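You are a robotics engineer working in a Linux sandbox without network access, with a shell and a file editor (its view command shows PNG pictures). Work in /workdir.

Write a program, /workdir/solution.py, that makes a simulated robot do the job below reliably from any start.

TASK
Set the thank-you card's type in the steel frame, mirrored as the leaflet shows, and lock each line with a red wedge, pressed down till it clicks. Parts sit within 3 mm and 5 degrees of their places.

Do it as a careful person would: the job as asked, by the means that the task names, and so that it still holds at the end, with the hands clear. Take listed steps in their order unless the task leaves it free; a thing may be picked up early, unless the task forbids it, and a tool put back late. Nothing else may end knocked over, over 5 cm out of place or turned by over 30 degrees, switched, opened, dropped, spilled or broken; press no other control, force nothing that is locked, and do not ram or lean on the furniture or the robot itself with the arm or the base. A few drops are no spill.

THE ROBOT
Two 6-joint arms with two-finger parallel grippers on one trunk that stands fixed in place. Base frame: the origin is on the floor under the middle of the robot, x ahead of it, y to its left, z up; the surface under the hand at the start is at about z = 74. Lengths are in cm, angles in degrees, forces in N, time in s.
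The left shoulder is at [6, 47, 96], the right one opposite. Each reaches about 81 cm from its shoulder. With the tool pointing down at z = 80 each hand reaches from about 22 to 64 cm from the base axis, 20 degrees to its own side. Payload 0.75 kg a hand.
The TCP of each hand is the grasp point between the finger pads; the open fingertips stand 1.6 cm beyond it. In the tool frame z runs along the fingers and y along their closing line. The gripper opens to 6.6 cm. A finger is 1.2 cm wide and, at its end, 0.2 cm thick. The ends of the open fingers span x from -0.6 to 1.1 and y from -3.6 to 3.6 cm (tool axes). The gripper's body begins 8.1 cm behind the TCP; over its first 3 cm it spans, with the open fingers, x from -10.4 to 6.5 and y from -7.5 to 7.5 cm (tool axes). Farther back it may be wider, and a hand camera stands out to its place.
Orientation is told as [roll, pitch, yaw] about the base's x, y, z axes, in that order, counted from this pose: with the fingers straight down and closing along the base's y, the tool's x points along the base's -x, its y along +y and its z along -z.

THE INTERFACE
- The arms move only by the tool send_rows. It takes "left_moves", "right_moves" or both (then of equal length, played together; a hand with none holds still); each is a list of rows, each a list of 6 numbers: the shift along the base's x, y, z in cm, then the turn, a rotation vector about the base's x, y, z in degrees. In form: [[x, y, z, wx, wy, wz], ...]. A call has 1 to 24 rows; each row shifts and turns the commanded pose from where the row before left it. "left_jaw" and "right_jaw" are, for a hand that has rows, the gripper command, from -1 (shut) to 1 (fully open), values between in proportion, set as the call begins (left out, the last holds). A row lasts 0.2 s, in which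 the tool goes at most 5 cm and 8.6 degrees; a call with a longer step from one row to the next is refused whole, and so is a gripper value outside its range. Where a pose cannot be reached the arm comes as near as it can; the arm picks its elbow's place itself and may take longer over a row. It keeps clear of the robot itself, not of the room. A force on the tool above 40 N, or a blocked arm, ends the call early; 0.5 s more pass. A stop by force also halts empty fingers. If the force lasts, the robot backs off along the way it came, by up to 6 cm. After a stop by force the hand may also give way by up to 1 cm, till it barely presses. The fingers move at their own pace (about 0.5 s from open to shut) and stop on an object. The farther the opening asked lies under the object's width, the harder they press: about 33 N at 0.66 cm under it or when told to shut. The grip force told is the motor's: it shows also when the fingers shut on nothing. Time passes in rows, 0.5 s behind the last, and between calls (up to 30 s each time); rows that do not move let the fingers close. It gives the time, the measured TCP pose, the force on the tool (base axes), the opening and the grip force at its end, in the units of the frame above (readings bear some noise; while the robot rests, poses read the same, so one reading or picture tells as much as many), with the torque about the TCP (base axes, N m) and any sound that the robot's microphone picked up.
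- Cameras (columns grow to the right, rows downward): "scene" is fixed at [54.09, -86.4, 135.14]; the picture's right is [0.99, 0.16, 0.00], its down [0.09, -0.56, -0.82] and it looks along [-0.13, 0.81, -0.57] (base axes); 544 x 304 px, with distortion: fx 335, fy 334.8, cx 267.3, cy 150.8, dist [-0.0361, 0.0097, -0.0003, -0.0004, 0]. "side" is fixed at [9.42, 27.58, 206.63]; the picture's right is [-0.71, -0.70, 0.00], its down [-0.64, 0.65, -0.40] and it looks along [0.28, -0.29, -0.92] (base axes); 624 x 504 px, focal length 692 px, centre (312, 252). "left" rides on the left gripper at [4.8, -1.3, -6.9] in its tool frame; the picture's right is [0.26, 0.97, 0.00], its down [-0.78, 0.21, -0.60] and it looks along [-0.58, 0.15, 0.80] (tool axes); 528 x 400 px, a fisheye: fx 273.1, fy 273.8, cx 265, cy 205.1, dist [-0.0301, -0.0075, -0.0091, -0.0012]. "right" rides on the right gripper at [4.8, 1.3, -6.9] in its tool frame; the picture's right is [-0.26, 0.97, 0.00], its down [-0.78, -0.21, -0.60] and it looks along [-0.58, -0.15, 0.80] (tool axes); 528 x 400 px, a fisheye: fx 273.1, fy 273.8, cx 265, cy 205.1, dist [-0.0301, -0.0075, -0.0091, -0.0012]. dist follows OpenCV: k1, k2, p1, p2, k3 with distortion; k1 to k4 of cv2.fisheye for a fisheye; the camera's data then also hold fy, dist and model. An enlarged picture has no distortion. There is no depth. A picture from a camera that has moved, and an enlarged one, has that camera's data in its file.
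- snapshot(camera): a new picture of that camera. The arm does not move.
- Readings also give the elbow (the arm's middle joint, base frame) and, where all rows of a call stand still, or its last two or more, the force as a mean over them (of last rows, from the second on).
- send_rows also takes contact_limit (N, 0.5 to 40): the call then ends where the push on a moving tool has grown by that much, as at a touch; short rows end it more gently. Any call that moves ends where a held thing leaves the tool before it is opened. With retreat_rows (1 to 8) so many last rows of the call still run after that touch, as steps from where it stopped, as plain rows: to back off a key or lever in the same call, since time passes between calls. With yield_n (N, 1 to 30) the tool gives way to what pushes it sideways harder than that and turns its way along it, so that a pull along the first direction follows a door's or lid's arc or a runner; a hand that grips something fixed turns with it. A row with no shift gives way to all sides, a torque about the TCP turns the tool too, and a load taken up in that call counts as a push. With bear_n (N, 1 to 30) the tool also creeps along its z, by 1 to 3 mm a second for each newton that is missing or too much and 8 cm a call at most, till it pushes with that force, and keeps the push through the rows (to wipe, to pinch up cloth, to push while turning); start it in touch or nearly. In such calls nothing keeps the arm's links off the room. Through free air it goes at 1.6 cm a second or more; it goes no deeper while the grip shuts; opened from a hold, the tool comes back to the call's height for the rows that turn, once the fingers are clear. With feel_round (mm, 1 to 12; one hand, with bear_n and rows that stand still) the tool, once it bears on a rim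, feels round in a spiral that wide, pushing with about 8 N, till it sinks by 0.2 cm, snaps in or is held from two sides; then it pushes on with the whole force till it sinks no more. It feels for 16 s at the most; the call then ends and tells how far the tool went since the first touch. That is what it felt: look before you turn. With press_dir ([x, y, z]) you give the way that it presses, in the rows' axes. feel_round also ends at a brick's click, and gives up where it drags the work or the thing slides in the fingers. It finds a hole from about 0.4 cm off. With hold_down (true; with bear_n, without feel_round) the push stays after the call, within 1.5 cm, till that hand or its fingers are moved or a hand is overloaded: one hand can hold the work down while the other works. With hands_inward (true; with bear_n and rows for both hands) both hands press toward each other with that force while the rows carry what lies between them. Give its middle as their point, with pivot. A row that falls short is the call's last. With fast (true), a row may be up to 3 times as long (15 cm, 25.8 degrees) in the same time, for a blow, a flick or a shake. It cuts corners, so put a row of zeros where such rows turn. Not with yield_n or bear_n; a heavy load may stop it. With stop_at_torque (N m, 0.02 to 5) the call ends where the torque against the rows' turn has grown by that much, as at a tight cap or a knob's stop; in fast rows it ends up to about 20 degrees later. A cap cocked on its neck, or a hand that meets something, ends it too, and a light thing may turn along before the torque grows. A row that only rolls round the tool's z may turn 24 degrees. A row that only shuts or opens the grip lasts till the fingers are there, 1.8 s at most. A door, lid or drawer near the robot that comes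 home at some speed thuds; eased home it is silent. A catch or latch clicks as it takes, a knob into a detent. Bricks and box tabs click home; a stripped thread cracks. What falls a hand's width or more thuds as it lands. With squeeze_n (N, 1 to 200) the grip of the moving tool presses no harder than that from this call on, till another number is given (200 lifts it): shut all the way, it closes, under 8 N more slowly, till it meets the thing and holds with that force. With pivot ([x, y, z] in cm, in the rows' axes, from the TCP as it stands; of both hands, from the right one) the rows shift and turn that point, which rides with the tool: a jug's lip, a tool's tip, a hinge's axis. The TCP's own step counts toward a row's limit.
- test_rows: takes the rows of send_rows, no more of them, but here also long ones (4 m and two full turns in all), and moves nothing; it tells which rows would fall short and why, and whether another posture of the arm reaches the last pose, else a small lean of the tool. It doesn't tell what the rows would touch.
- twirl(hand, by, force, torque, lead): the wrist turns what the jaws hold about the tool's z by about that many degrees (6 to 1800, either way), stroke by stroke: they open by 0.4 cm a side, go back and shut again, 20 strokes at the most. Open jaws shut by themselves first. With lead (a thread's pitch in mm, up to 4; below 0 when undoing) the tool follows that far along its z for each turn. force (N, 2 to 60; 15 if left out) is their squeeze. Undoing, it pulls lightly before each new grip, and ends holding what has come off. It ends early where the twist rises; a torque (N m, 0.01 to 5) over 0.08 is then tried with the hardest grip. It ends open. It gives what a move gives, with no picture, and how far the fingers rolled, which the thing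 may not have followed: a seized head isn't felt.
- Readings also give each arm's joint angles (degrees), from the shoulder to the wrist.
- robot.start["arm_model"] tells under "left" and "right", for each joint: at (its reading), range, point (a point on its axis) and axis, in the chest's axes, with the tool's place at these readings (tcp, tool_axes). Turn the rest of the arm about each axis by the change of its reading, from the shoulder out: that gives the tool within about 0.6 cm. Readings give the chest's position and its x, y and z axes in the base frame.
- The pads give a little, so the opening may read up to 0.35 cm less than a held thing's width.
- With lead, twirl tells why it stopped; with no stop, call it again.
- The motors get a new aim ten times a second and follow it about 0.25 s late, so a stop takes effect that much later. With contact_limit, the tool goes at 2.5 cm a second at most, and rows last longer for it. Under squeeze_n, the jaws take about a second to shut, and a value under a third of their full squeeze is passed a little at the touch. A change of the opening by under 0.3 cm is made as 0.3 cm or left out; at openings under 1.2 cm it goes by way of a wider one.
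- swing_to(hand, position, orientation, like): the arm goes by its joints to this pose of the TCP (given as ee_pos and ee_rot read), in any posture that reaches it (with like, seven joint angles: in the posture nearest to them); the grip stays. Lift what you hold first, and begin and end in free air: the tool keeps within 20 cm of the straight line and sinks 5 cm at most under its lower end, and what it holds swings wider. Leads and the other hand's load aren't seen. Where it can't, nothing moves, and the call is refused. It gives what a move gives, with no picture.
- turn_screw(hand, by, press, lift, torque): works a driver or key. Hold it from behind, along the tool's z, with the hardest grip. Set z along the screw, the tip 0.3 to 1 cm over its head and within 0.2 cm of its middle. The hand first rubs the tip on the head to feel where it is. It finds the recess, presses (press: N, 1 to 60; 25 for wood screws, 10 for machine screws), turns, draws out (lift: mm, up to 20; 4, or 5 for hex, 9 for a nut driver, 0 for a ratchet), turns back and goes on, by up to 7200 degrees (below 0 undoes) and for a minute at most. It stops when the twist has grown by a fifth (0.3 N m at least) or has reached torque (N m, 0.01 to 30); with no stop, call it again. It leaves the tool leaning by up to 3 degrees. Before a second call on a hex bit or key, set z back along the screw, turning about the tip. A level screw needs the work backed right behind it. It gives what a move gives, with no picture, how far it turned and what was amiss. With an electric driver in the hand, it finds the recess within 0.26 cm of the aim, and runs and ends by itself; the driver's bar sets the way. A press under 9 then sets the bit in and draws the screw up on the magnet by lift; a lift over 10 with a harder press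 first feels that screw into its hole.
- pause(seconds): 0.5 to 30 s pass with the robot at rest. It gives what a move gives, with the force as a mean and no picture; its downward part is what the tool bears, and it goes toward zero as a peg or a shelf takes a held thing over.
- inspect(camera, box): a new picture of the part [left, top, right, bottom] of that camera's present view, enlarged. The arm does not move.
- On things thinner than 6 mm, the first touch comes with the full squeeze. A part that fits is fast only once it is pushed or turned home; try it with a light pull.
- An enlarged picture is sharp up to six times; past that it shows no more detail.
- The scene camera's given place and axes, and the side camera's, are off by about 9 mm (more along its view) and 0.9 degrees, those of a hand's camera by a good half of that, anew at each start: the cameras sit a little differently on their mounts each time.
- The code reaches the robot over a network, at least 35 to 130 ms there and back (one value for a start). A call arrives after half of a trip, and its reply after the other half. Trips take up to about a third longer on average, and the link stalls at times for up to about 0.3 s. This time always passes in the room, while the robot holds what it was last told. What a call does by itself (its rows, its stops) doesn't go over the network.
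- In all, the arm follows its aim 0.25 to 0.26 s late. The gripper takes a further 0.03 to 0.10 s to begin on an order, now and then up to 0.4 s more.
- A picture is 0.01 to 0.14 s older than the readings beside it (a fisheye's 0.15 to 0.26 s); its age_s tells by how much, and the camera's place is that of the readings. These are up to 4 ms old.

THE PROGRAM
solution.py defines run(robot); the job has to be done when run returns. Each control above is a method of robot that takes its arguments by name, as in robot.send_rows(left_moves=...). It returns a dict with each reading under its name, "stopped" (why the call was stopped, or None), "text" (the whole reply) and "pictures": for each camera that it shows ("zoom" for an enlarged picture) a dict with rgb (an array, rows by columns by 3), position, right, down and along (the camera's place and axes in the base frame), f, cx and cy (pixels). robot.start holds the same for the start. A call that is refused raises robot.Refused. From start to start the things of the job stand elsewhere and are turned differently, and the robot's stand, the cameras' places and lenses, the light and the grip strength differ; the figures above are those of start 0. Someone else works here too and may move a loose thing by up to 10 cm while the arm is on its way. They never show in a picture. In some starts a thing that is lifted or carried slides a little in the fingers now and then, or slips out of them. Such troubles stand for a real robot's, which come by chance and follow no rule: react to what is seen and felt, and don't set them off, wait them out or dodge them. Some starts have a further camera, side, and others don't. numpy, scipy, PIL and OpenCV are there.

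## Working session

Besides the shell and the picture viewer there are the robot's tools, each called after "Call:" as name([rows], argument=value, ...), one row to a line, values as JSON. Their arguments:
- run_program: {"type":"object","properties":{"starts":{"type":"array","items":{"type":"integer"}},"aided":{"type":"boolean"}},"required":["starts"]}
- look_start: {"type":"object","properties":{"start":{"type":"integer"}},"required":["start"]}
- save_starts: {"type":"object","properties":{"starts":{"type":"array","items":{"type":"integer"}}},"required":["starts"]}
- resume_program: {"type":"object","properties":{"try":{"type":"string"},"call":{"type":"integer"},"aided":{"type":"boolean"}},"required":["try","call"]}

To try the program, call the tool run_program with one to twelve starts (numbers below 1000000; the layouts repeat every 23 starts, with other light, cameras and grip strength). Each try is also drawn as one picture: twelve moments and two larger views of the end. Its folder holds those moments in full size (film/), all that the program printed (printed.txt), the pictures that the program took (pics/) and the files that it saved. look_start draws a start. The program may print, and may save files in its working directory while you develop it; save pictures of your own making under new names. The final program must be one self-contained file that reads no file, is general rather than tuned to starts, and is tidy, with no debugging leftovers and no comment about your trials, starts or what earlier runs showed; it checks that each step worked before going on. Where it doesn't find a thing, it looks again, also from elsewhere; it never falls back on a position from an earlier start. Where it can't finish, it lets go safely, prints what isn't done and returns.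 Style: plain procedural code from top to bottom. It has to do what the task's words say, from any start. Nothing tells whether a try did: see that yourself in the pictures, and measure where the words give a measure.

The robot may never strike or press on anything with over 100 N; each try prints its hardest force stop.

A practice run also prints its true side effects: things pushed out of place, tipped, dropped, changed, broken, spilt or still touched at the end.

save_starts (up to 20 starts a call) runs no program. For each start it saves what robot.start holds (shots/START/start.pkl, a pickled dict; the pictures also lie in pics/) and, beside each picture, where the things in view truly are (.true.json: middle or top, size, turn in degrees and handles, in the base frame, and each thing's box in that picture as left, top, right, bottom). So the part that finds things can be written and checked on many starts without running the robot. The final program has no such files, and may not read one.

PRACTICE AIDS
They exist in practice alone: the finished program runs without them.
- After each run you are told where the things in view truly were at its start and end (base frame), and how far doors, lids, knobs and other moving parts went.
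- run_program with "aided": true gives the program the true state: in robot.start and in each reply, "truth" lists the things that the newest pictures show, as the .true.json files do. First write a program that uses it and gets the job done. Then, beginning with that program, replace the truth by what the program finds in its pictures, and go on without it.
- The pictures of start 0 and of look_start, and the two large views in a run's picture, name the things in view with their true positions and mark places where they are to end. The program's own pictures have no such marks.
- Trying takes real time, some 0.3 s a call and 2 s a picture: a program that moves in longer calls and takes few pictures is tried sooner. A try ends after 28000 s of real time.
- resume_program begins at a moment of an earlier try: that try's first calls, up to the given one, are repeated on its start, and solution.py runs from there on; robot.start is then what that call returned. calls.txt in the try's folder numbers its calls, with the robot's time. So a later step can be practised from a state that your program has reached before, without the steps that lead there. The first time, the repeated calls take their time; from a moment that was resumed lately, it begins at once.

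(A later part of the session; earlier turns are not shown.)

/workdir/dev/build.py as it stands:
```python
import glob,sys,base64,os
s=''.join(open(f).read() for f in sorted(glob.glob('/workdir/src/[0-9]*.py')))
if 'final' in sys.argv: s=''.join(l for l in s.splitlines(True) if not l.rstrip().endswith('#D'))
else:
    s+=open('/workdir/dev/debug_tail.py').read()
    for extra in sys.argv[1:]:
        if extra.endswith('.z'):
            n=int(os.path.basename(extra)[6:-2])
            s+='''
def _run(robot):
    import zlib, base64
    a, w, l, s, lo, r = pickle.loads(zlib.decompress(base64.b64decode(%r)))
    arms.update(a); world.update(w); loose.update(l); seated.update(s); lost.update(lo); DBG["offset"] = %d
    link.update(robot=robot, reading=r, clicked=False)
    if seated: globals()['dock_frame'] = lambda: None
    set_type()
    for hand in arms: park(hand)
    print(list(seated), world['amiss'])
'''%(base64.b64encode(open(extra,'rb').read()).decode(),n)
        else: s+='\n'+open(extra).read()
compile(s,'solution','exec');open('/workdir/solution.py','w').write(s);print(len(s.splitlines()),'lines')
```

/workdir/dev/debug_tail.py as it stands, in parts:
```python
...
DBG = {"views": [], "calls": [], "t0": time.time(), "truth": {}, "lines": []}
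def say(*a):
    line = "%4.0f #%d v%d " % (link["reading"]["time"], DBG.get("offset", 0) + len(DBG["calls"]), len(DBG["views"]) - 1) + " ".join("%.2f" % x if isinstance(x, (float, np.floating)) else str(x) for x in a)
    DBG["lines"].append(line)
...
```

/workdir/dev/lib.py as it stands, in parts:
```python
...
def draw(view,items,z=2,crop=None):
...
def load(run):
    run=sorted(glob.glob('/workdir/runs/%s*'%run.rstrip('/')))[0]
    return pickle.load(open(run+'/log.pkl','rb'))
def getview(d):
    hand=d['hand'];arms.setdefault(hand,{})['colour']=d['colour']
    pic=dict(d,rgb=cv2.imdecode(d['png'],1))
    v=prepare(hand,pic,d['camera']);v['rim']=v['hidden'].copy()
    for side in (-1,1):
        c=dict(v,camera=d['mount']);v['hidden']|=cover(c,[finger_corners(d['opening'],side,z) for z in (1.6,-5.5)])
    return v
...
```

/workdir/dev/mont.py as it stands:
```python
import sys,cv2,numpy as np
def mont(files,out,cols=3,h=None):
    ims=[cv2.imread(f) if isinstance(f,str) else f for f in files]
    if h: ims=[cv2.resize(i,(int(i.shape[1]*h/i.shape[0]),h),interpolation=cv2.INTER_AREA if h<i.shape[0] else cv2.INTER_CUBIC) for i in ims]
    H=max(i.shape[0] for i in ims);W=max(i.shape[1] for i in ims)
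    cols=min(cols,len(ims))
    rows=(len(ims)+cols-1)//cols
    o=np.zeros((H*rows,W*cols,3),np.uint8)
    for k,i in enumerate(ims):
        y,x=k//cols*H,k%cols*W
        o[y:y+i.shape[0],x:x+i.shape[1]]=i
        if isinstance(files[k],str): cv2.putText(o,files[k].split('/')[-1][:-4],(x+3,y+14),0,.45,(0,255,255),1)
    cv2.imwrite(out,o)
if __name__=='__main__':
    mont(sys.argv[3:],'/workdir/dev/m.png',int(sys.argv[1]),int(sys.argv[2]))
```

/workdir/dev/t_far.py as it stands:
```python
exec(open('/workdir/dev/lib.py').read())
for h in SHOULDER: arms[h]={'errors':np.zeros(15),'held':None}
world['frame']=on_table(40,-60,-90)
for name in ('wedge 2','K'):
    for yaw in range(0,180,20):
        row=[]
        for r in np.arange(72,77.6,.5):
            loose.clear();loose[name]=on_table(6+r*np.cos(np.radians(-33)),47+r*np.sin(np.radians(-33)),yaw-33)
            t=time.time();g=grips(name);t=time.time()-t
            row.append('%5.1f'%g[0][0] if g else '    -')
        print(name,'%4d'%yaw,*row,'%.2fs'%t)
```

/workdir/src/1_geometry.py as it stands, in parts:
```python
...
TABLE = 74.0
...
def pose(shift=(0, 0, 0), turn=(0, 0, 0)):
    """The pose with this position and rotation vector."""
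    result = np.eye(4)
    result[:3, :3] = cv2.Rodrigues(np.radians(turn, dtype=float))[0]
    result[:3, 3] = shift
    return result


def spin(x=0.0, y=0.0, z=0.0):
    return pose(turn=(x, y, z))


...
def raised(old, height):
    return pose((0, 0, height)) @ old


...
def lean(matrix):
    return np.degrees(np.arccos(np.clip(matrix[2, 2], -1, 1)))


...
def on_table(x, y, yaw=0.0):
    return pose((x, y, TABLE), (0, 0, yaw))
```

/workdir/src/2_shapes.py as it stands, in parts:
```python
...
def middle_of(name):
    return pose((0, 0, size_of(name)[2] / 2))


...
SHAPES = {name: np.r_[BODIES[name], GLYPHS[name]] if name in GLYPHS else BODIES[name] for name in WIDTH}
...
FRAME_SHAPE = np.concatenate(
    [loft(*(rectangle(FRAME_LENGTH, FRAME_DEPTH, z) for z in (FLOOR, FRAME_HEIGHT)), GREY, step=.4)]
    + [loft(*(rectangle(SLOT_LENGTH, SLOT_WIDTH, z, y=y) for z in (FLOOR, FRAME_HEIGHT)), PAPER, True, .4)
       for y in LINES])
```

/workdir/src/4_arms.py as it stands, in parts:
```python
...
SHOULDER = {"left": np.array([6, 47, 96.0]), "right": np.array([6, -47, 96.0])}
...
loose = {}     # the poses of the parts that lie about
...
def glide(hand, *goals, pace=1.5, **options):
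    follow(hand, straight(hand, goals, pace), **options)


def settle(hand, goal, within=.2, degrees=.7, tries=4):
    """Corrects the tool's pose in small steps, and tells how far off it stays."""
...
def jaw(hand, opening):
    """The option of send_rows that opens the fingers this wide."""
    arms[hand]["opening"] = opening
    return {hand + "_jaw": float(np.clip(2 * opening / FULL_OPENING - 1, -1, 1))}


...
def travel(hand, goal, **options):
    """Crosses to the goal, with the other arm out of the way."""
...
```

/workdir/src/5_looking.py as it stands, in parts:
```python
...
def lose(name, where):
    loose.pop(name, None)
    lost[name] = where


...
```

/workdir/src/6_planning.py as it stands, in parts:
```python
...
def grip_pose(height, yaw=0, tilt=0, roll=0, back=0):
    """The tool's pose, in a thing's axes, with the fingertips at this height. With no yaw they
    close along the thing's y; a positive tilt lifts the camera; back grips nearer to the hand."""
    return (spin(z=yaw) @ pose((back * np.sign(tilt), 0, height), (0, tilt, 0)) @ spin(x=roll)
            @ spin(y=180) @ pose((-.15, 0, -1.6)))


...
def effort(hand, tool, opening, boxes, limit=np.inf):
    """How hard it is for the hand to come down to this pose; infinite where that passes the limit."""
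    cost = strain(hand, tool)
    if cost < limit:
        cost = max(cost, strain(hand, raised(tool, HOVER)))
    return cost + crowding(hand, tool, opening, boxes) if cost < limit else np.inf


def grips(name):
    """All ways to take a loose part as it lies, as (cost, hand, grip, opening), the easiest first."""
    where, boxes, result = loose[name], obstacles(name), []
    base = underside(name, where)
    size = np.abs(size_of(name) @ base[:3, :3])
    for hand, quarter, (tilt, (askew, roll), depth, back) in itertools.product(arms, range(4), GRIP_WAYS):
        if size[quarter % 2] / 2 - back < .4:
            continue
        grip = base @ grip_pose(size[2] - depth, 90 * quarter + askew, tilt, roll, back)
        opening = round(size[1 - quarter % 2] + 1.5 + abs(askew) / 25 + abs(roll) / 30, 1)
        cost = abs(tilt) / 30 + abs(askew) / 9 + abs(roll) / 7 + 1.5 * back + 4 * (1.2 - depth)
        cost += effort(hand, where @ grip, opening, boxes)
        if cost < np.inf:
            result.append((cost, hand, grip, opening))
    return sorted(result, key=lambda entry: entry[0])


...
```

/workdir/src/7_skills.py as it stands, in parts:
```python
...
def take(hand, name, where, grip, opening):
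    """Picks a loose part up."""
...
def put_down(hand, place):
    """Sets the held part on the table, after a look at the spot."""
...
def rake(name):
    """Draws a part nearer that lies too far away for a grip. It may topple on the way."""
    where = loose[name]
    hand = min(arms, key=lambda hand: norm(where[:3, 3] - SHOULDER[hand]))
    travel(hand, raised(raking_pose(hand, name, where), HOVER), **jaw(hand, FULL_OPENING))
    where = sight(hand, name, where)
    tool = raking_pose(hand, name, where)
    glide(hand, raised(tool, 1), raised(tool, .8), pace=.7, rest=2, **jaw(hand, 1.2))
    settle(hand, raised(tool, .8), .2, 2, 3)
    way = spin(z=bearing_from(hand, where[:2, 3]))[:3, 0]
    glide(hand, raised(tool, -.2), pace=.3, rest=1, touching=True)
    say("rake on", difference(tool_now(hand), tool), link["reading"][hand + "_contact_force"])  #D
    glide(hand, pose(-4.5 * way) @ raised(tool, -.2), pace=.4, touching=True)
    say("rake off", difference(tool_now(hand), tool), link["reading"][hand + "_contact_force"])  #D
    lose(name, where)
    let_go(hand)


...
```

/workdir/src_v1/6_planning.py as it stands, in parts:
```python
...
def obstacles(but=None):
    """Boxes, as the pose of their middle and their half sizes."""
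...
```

```bash
cd /workdir; grep -v "sits\|checkpoint" runs/024_start107/log.txt | cut -c1-170 | head -60; cat > dev/t_v.py <<'E'
exec(open('/workdir/dev/lib.py').read())
D=load(sys.argv[1]);ims=[]
for i in map(int,sys.argv[2:]):
    d=D['views'][i];v=getview(d)
    items=[(d.get('shape',FRAME_SHAPE) if n=='frame' else SHAPES[n],w,np.unpackbits(h).reshape(v['hidden'].shape)>0) for n,w,s,h in d['fits']]
    ims.append(draw(v,items,1))
mont(ims,'dev/m.png',3,400)
E
python3 dev/t_v.py 024 2 3 4 5 6 7 8 9 10
```

```text
 801 #507 v0 frame 0.78 [-0.11 -0.03 -0.31  0.26  0.02 -0.23]
 806 #510 v1 frame 0.79 [-0.09  0.01  0.17  0.3   0.18  0.45]
 811 #513 v2 frame 0.79 [ 0.01  0.   -0.12  0.25  0.06 -0.18]
 819 #517 v3 take wedge 2 0.95 [ 0.03  0.1   0.11 -0.02 -0.    0.43]
 822 #519 v3 rake on [-0.04 -0.16  0.1  -0.53 -0.23 -0.16] [-17.1, 8.6, 5.5]
 825 #520 v3 rake off [-3.59  2.56 -0.04  0.09 -0.44  0.14] [12.2, -2.5, -10.2]
 851 #535 v7 EXAMINED wedge 2 0.95 [69.16  5.13 73.96] [ 0.03 -0.01  1.  ] -5.24
 858 #538 v8 take wedge 2 0.90 [ 0.04  0.09  0.03  0.01 -0.01  3.43]
 862 #541 v8 rake on [ 0.15  0.04  0.17 -0.1  -0.49  0.26] [-16.6, 11.5, 6.4]
 865 #542 v8 rake off [-3.5   2.47  0.08  0.25 -0.41  0.04] [14.9, -4.1, -8.3]
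 892 #557 v12 EXAMINED wedge 2 0.95 [69.15  5.12 73.99] [ 0.03 -0.01  1.  ] -5.27
 898 #560 v13 take wedge 2 0.92 [ 0.04  0.12 -0.01 -0.   -0.    0.09]
 902 #562 v13 rake on [ 0.02 -0.11  0.16 -0.39 -0.31  0.09] [-14.9, 9.6, 6.9]
 905 #563 v13 rake off [-3.73  2.54 -0.29  0.24  0.09  0.17] [13.9, -4.4, -8.0]
 916 #570 v14 REACH ['left hand out of reach, approached as far as the arm can: row 2 (row 2: the arm is stretched; short by 1.2 cm and 7.0 degrees)']
 933 #581 v18 EXAMINED wedge 2 0.89 [68.94  5.03 75.09] [-0.92  0.38  0.01] -22.54
 933 #581 v18 plan wedge 2 5.40 left grip 0.00 55.31 to [31.15 -7.75] 60.00 12.00 22.00
 943 #584 v19 take wedge 2 0.93 [ 0.15  0.33  0.17  0.   -0.01  0.71]
 949 #589 v19 at grip [-0.07 -0.02 -0.09  0.33 -0.02 -0.2 ]
 950 #590 v19 shut 3.44 5.10
 956 #593 v20 held wedge 2 0.83 [ 0.04 -0.03  0.11 -0.5   2.86  1.27]
 959 #595 v20 put [ 0.22 -0.05  0.07 -0.61 -0.07  0.3 ]
 998 #614 v25 EXAMINED wedge 2 0.92 [31.4  -7.44 73.77] [ 0.01 -0.02  1.  ] -119.24
1010 #618 v26 take wedge 2 0.99 [ 0.08 -0.13  0.49 -0.   -0.01  0.11]
1013 #620 v26 at grip [-0.04 -0.16  0.03 -0.45  0.07 -0.23]
1015 #621 v26 shut 3.44 5.00
1024 #625 v27 held wedge 2 0.93 [ 0.04 -0.1  -0.16 -0.1  -0.03  0.22]
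1024 #625 v27 frame 0.82 [ 0.16  0.01  0.25  0.45 -0.03  0.13]
1030 #629 v27    ready [-0.72  0.23  1.53  4.86 -0.14  0.03] [-0.3, -0.8, 0.7]
1031 #630 v27    slid [ 0.13  0.33  1.23  5.09 -0.04  0.43] [9.2, 7.7, -5.9]
1033 #631 v27    down [ 0.    0.38  0.53  5.18  0.26 -0.1 ] [-6.7, -6.0, 5.3]
1034 #632 v27    wall [-0.01 -0.04  0.36  5.26 -0.01  0.28] [9.7, 5.4, -5.1]
1036 #633 v27    floor [ 0.03 -0.03 -0.1  -0.03  0.03 -0.11] [-10.7, -7.7, 5.3]
1039 #636 v28 held wedge 2 0.88 [ 0.04  0.03 -0.07 -0.   -0.03 -0.18]
1039 #636 v28 frame 0.60 [ 0.01 -0.05 -0.03  0.41 -0.11 -0.01]
1039 #636 v28 IN wedge 2 [-0.02  0.03  0.04 -0.03  0.13  0.06] False
1040 #637 v28 press 12 [-0.01 -0.04 -0.06  0.09 -0.17  0.22] [3.6, 3.1, 14.2] False
1041 #638 v28 HEARD snap
1041 #638 v28 press 16 [-0.03 -0.06 -0.12 -0.   -0.17  0.12] [3.2, 3.1, 17.2] True
1051 #645 v29 frame 0.83 [-0.16  0.08 -0.25  0.12  0.   -0.09]
1060 #650 v29 shove [ 0.85 -1.43  0.26 -0.11 -0.3  -1.75] [-10.5, -17.2, 4.3]
1070 #656 v30 frame 0.81 [ 0.07  0.45 -0.05  0.08  0.08 -1.77]
1077 #660 v30 shove [-0.08  0.63  0.49  0.15 -0.46  0.97] [-20.3, -6.7, 2.6]
1083 #665 v31 frame 0.83 [-0.15  0.18 -0.02  0.12  0.05  1.19]
1083 #665 v31 home [-1.27 -0.92  0.01  0.    0.   -0.03]
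1086 #668 v32 frame 0.83 [ 0.   -0.04  0.    0.17  0.06 -0.02]
1091 #671 v33 frame 0.80 [-0.08 -0.03  0.16  0.25  0.16  0.36]
```

View /workdir/dev/m.png

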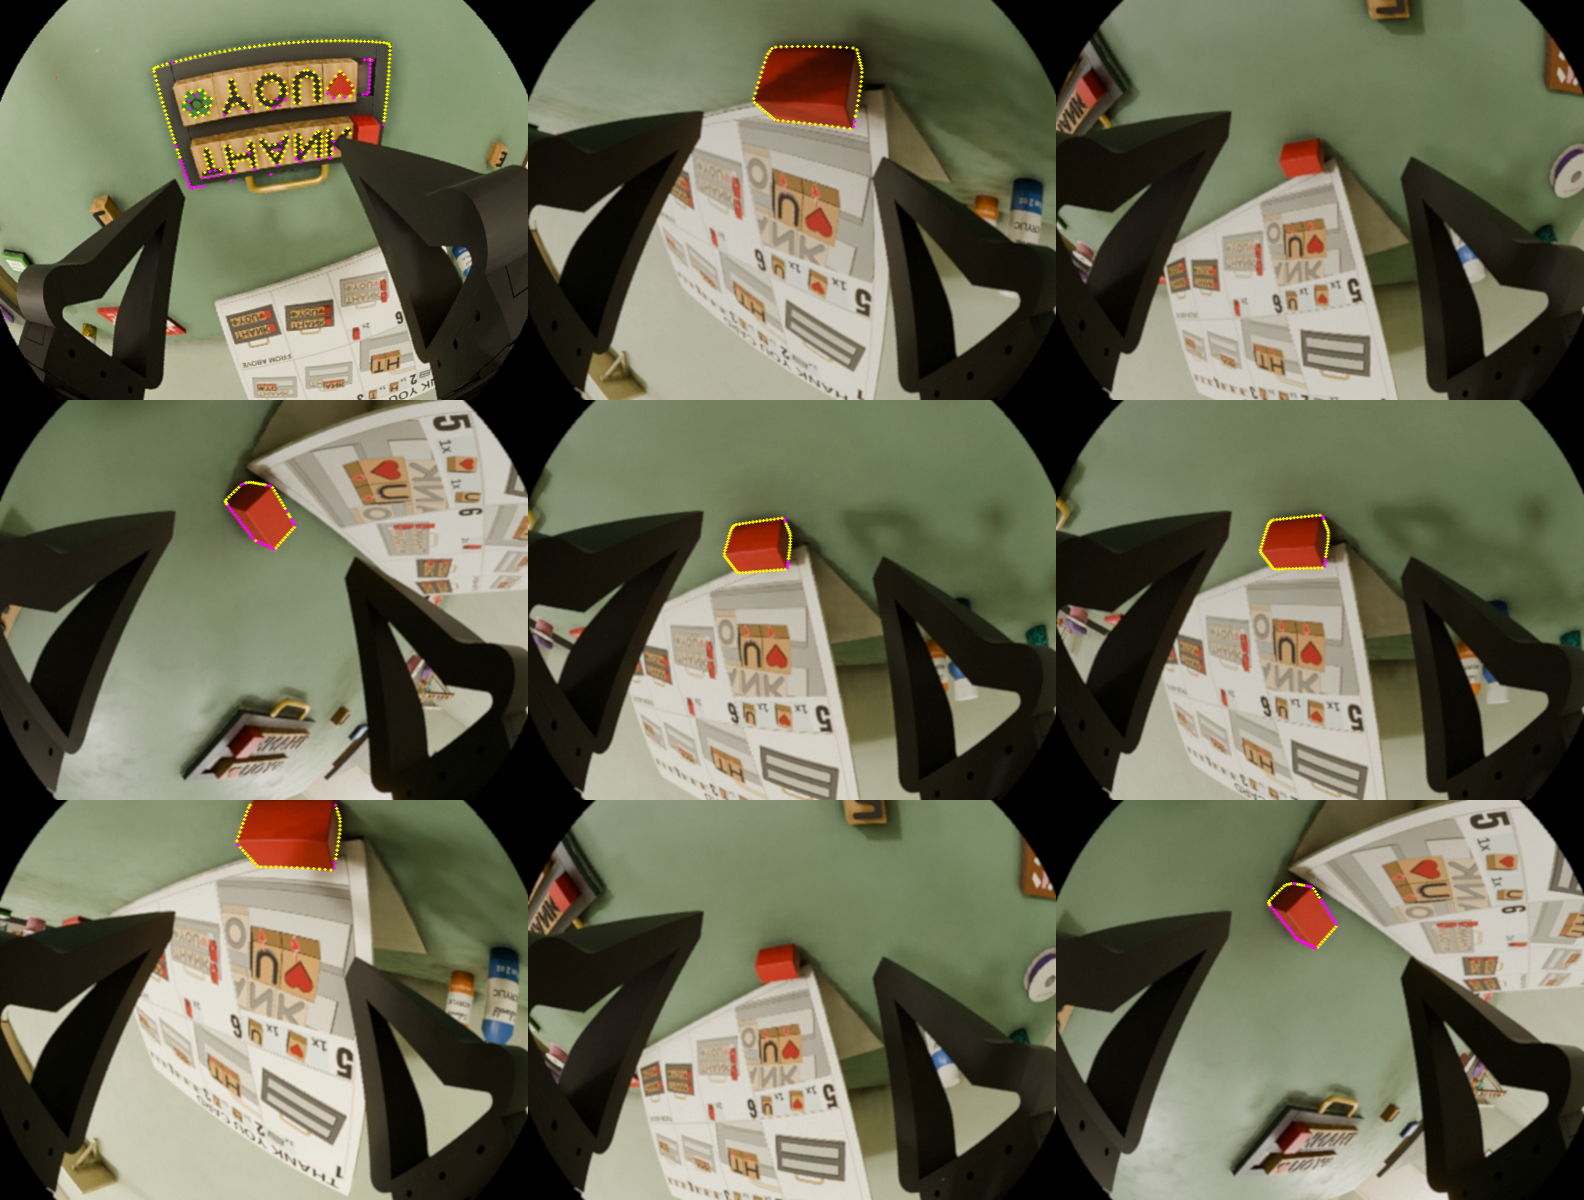

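```bash
cd /workdir; python3 - <<'E'
def sub(f,a,b):
    p='/workdir/src/'+f; s=open(p).read(); assert s.count(a)==1,(f,a,s.count(a)); open(p,'w').write(s.replace(a,b))
sub('7_skills.py','glide(hand, raised(tool, -.2), pace=.3, rest=1, touching=True)','glide(hand, raised(tool, -.6), pace=.3, rest=1, touching=True)')
sub('7_skills.py','pose(-4.5 * way) @ raised(tool, -.2)','pose(-4.5 * way) @ raised(tool, -.6)')
sub('6_planning.py','''        if size[quarter % 2] / 2 - back < .4:
            continue
''','''        if size[quarter % 2] - size[1 - quarter % 2] * np.radians(abs(askew)) < 2 * back:
            continue  # a finger would come short of the part's side
''')
E
python3 dev/t_far.py
cat > dev/x_far.py <<'E'
# test only: pushes parts out to the edge of the reach before they are fetched
_fetch = fetch
FAR = {"done": set(), "rng": np.random.default_rng(1)}
def fetch(name):
    if name not in FAR["done"]:
        FAR["done"].add(name)
        locate(name)
        best = None
        for cost, hand, grip, opening in grips(name):
            b = {"left": -30.5, "right": 13}[hand]
            for yaw in FAR["rng"].permutation(np.arange(0, 360, 15)):
                place = on_table(*(SHOULDER[hand][:2] + 69 * spin(z=b)[:2, 0]), yaw)
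                c = cost + effort(hand, place @ grip, opening, obstacles(name))
                if c < 5: best = hand, grip, opening, place, b; break
            if best: break
        if best:
            hand, grip, opening, place, b = best
            take(hand, name, loose[name], grip, opening); put_down(hand, place)
            at = lambda r: pose((*(SHOULDER[hand][:2] + r * spin(z=b)[:2, 0]), TABLE), (0, 0, b)) @ grip_pose(1.3, 0, -52)
            travel(hand, raised(at(65), 3), **jaw(hand, 1.4))
            glide(hand, at(65), pace=.7, rest=1); settle(hand, at(65))
            end = FAR["rng"].uniform(73.2, 74.5)
            glide(hand, at(end), pace=.6, rest=1); settle(hand, at(end))
            glide(hand, at(end - 2), raised(at(end - 2), 5))
            say("PUSHED", name, hand, end)
            lose(name, pose((*(SHOULDER[hand][:2] + (end + 1.7) * spin(z=b)[:2, 0]), TABLE)))
    _fetch(name)
_locate = locate
def locate(name):
    had = name in loose
    where = _locate(name)
    if not had:
        c = (where @ middle_of(name))[:3, 3]
        ts = sorted(DBG["seen"] or [], key=lambda t: norm(t["centre"] - c))
        if ts: say("FOUND", name, c, "r", min(norm(c[:2] - s[:2]) for s in SHOULDER.values()), "lean", lean(where), "truth", ts[0]["name"], ts[0]["centre"], ts[0].get("tilt"))
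    return where
E
python3 dev/build.py runs/022_start107/state_114.z dev/x_far.py
```

```text
wedge 2    0   2.1   2.3   2.6   2.8   3.0   3.9   5.3   5.9   6.1     -     -     - 0.21s
wedge 2   20   2.7   2.9   3.2   4.1   4.7   5.6   6.6   7.2   9.0     -     -     - 0.22s
wedge 2   40   4.6   4.9   5.9   6.1   6.5   7.4   8.4     -     -     -     -     - 0.21s
wedge 2   60   4.1   4.3   4.5   4.8   5.7   6.7   7.7   8.3   9.2     -     -     - 0.21s
wedge 2   80   2.3   2.5   2.7   2.9   3.8   4.1   5.0   6.0   6.6   9.5     -     - 0.22s
wedge 2  100   2.3   2.5   2.7   2.9   3.8   4.1   5.0   6.0   6.6   9.5     -     - 0.22s
wedge 2  120   4.1   4.3   4.5   4.8   5.7   6.7   7.7   8.3   9.2     -     -     - 0.21s
wedge 2  140   4.6   4.9   5.9   6.1   6.5   7.4   8.4     -     -     -     -     - 0.21s
wedge 2  160   2.7   2.9   3.2   4.1   4.7   5.6   6.6   7.2   9.0     -     -     - 0.22s
K    0   2.2   2.5   2.7   2.9   3.2   4.0   5.4   6.3   7.3     -     -     - 0.25s
K   20   2.8   3.0   3.9   4.6   5.1   5.7   6.8   7.7   8.3     -     -     - 0.26s
K   40   4.8   5.7   6.0   6.2   7.7   8.2   9.0     -     -     -     -     - 0.25s
K   60   4.2   4.4   4.7   5.0   5.9   7.1   7.9   9.7     -     -     -     - 0.24s
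K   80   2.4   2.6   2.8   3.1   3.9   5.0   5.6   6.6   8.4     -     -     - 0.23s
K  100   2.4   2.6   2.8   3.1   3.9   5.0   5.6   6.6   8.4     -     -     - 0.24s
K  120   4.2   4.4   4.7   5.0   5.9   7.1   7.9   9.7     -     -     -     - 0.24s
K  140   4.8   5.7   6.0   6.2   7.7   8.2  10.1     -     -     -     -     - 0.23s
K  160   2.8   3.0   3.9   4.6   5.1   5.7   6.8   8.1   9.5     -     -     - 0.23s
1755 lines
```

```bash
cd /workdir; sed -i 's/np.radians(abs(askew)) < 2 \* back:/np.radians(abs(askew)) < 2 * back + .4:/' src/6_planning.py; python3 dev/t_far.py; python3 dev/build.py runs/022_start107/state_114.z dev/x_far.py
```

```text
wedge 2    0   2.1   2.3   2.6   2.8   3.0   3.9   5.3   6.2     -     -     -     - 0.19s
wedge 2   20   2.7   2.9   3.2   4.1   4.7   5.6   6.6   7.2     -     -     -     - 0.19s
wedge 2   40   4.6   4.9   5.9   6.1   6.5   8.2   8.4     -     -     -     -     - 0.18s
wedge 2   60   4.1   4.3   4.5   4.8   5.7   6.7   7.7   8.6   9.2     -     -     - 0.20s
wedge 2   80   2.3   2.5   2.7   2.9   3.8   4.1   5.0   6.0   6.6   9.5     -     - 0.20s
wedge 2  100   2.3   2.5   2.7   2.9   3.8   4.1   5.0   6.0   6.6   9.5     -     - 0.22s
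wedge 2  120   4.1   4.3   4.5   4.8   5.7   6.7   7.7   8.6   9.2     -     -     - 0.20s
wedge 2  140   4.6   4.9   5.9   6.1   6.5   8.2   8.4     -     -     -     -     - 0.19s
wedge 2  160   2.7   2.9   3.2   4.1   4.7   5.6   6.6   7.2     -     -     -     - 0.19s
K    0   2.2   2.5   2.7   2.9   3.2   4.0   5.4   7.1   7.3     -     -     - 0.22s
K   20   2.8   3.0   3.9   4.6   5.1   5.7   6.8   7.7     -     -     -     - 0.22s
K   40   4.8   5.7   6.0   6.2   7.7   8.2   9.0     -     -     -     -     - 0.24s
K   60   4.2   4.4   4.7   5.0   5.9   7.1   7.9   9.8     -     -     -     - 0.24s
K   80   2.4   2.6   2.8   3.1   3.9   5.0   5.6   6.6     -     -     -     - 0.22s
K  100   2.4   2.6   2.8   3.1   3.9   5.0   5.6   6.6     -     -     -     - 0.23s
K  120   4.2   4.4   4.7   5.0   5.9   7.1   7.9   9.8     -     -     -     - 0.21s
K  140   4.8   5.7   6.0   6.2   7.7   8.2  10.1     -     -     -     -     - 0.22s
K  160   2.8   3.0   3.9   4.6   5.1   5.7   6.8   8.4     -     -     -     - 0.22s
1755 lines
```

Call:
resume_program(try="022_start107", call=114, aided=true)

```text
start 107: the program ran to its end; ended at 2742 s after 1502 calls; force stops 4, the hardest at 54 N; side effects: none; picture: runs/025_start107/film.png
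truly, at the start (base frame, cm): letter t block middle [54.0, -31.5, 75.2], turned -51.0 degrees; letter h block middle [36.3, -1.1, 75.2], turned 86.0 degrees; letter a block middle [56.1, -49.8, 75.2], turned -118.0 degrees; letter n block middle [37.8, 11.2, 75.2], turned 32.0 degrees; letter k block middle [63.3, -32.5, 75.2], turned -82.0 degrees; flower block middle [61.8, 8.2, 75.2], turned 166.0 degrees; letter y block middle [44.7, -0.4, 75.2], turned 98.0 degrees; letter o block middle [44.5, -41.1, 75.2], turned -77.0 degrees; letter u block middle [53.1, 2.1, 75.2], turned -104.0 degrees; heart block middle [43.6, -34.1, 75.2], turned -63.0 degrees; locking wedge middle [38.2, -20.3, 75.4], turned -73.0 degrees; locking wedge middle [62.9, 1.3, 75.4], turned -6.0 degrees; letter e block middle [56.5, 16.5, 75.2], turned 82.0 degrees; printing frame middle [54.5, -15.0, 74.8], turned -90.0 degrees; letter l block middle [56.5, -39.0, 75.2], turned -85.0 degrees
truly, at the end (base frame, cm): letter t block middle [78.6, -29.9, 75.2], turned 13.0 degrees; letter h block middle [36.3, -1.1, 75.2], turned 86.0 degrees; letter a block middle [56.1, -49.8, 75.2], turned -118.0 degrees; letter n block middle [37.8, 11.2, 75.2], turned 32.0 degrees; letter k block middle [68.0, -31.8, 75.2], turned -84.0 degrees; flower block middle [37.2, -7.4, 75.2], turned 168.0 degrees; letter y block middle [44.7, -0.4, 75.2], turned 98.0 degrees; letter o block middle [44.5, -41.1, 75.2], turned -77.0 degrees; letter u block middle [53.1, 2.1, 75.2], turned -104.0 degrees; heart block middle [41.0, -35.3, 75.2], turned -74.0 degrees; locking wedge middle [37.0, -19.5, 75.4], turned 90.0 degrees; locking wedge middle [62.9, 1.3, 75.4], turned -6.0 degrees; printing frame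 middle [50.0, -15.4, 74.8], turned -97.0 degrees; letter l block middle [56.5, -39.0, 75.2], turned -85.0 degrees; paper pad middle [59.0, 39.0, 74.6], turned -95.0 degrees; letter e block middle [57.4, 16.5, 75.2], turned 73.0 degrees
Trouble: T was not found.
Trouble: T was not found.
Trouble: T could not be brought within reach.
Trouble: T could not be brought within reach.
Trouble: the right arm was stopped (stopped in row 11 (right hand): the arm was blocked; the commanded pose is now the measured one).
Trouble: T was not found.
Trouble: there is no room for flower on that spot.
While freeing the left hand: the left arm was stopped (row 1 steps farther than a row can; nothing moved).
Trouble: the fingers did not get down beside flower.
Trouble: the fingers did not get down beside flower.
Trouble: the fingers did not get down beside flower.
Trouble: the fingers did not get down beside flower.
Trouble: the fingers did not get down beside flower.
Trouble: the right arm was stopped (row 1 steps farther than a row can; nothing moved).
Trouble: the right arm was stopped (stopped in row 5 (right hand): the force on the tool passed its limit at 46 N (the readings are from after the stop); the commanded pose is now the measured one).
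Trouble: the right arm was stopped (stopped in row 3 (right hand): the force on the tool passed its limit at 54 N (the readings are from after the stop); the commanded pose is now the measured one).
Trouble: the right arm was stopped (stopped in row 3 (right hand): the force on the tool passed its limit at 40 N (the readings are from after the stop); the commanded pose is now the measured one).
Trouble: the right arm was stopped (row 1 steps farther than a row can; nothing moved).
Trouble: the right arm was stopped (stopped in row 2 (right hand): the force on the tool passed its limit at 40 N (the readings are from after the stop); the commanded pose is now the measured one).
[] []
calls 1499 views 355 real 2606 sim 2741.8 troubles 19
```

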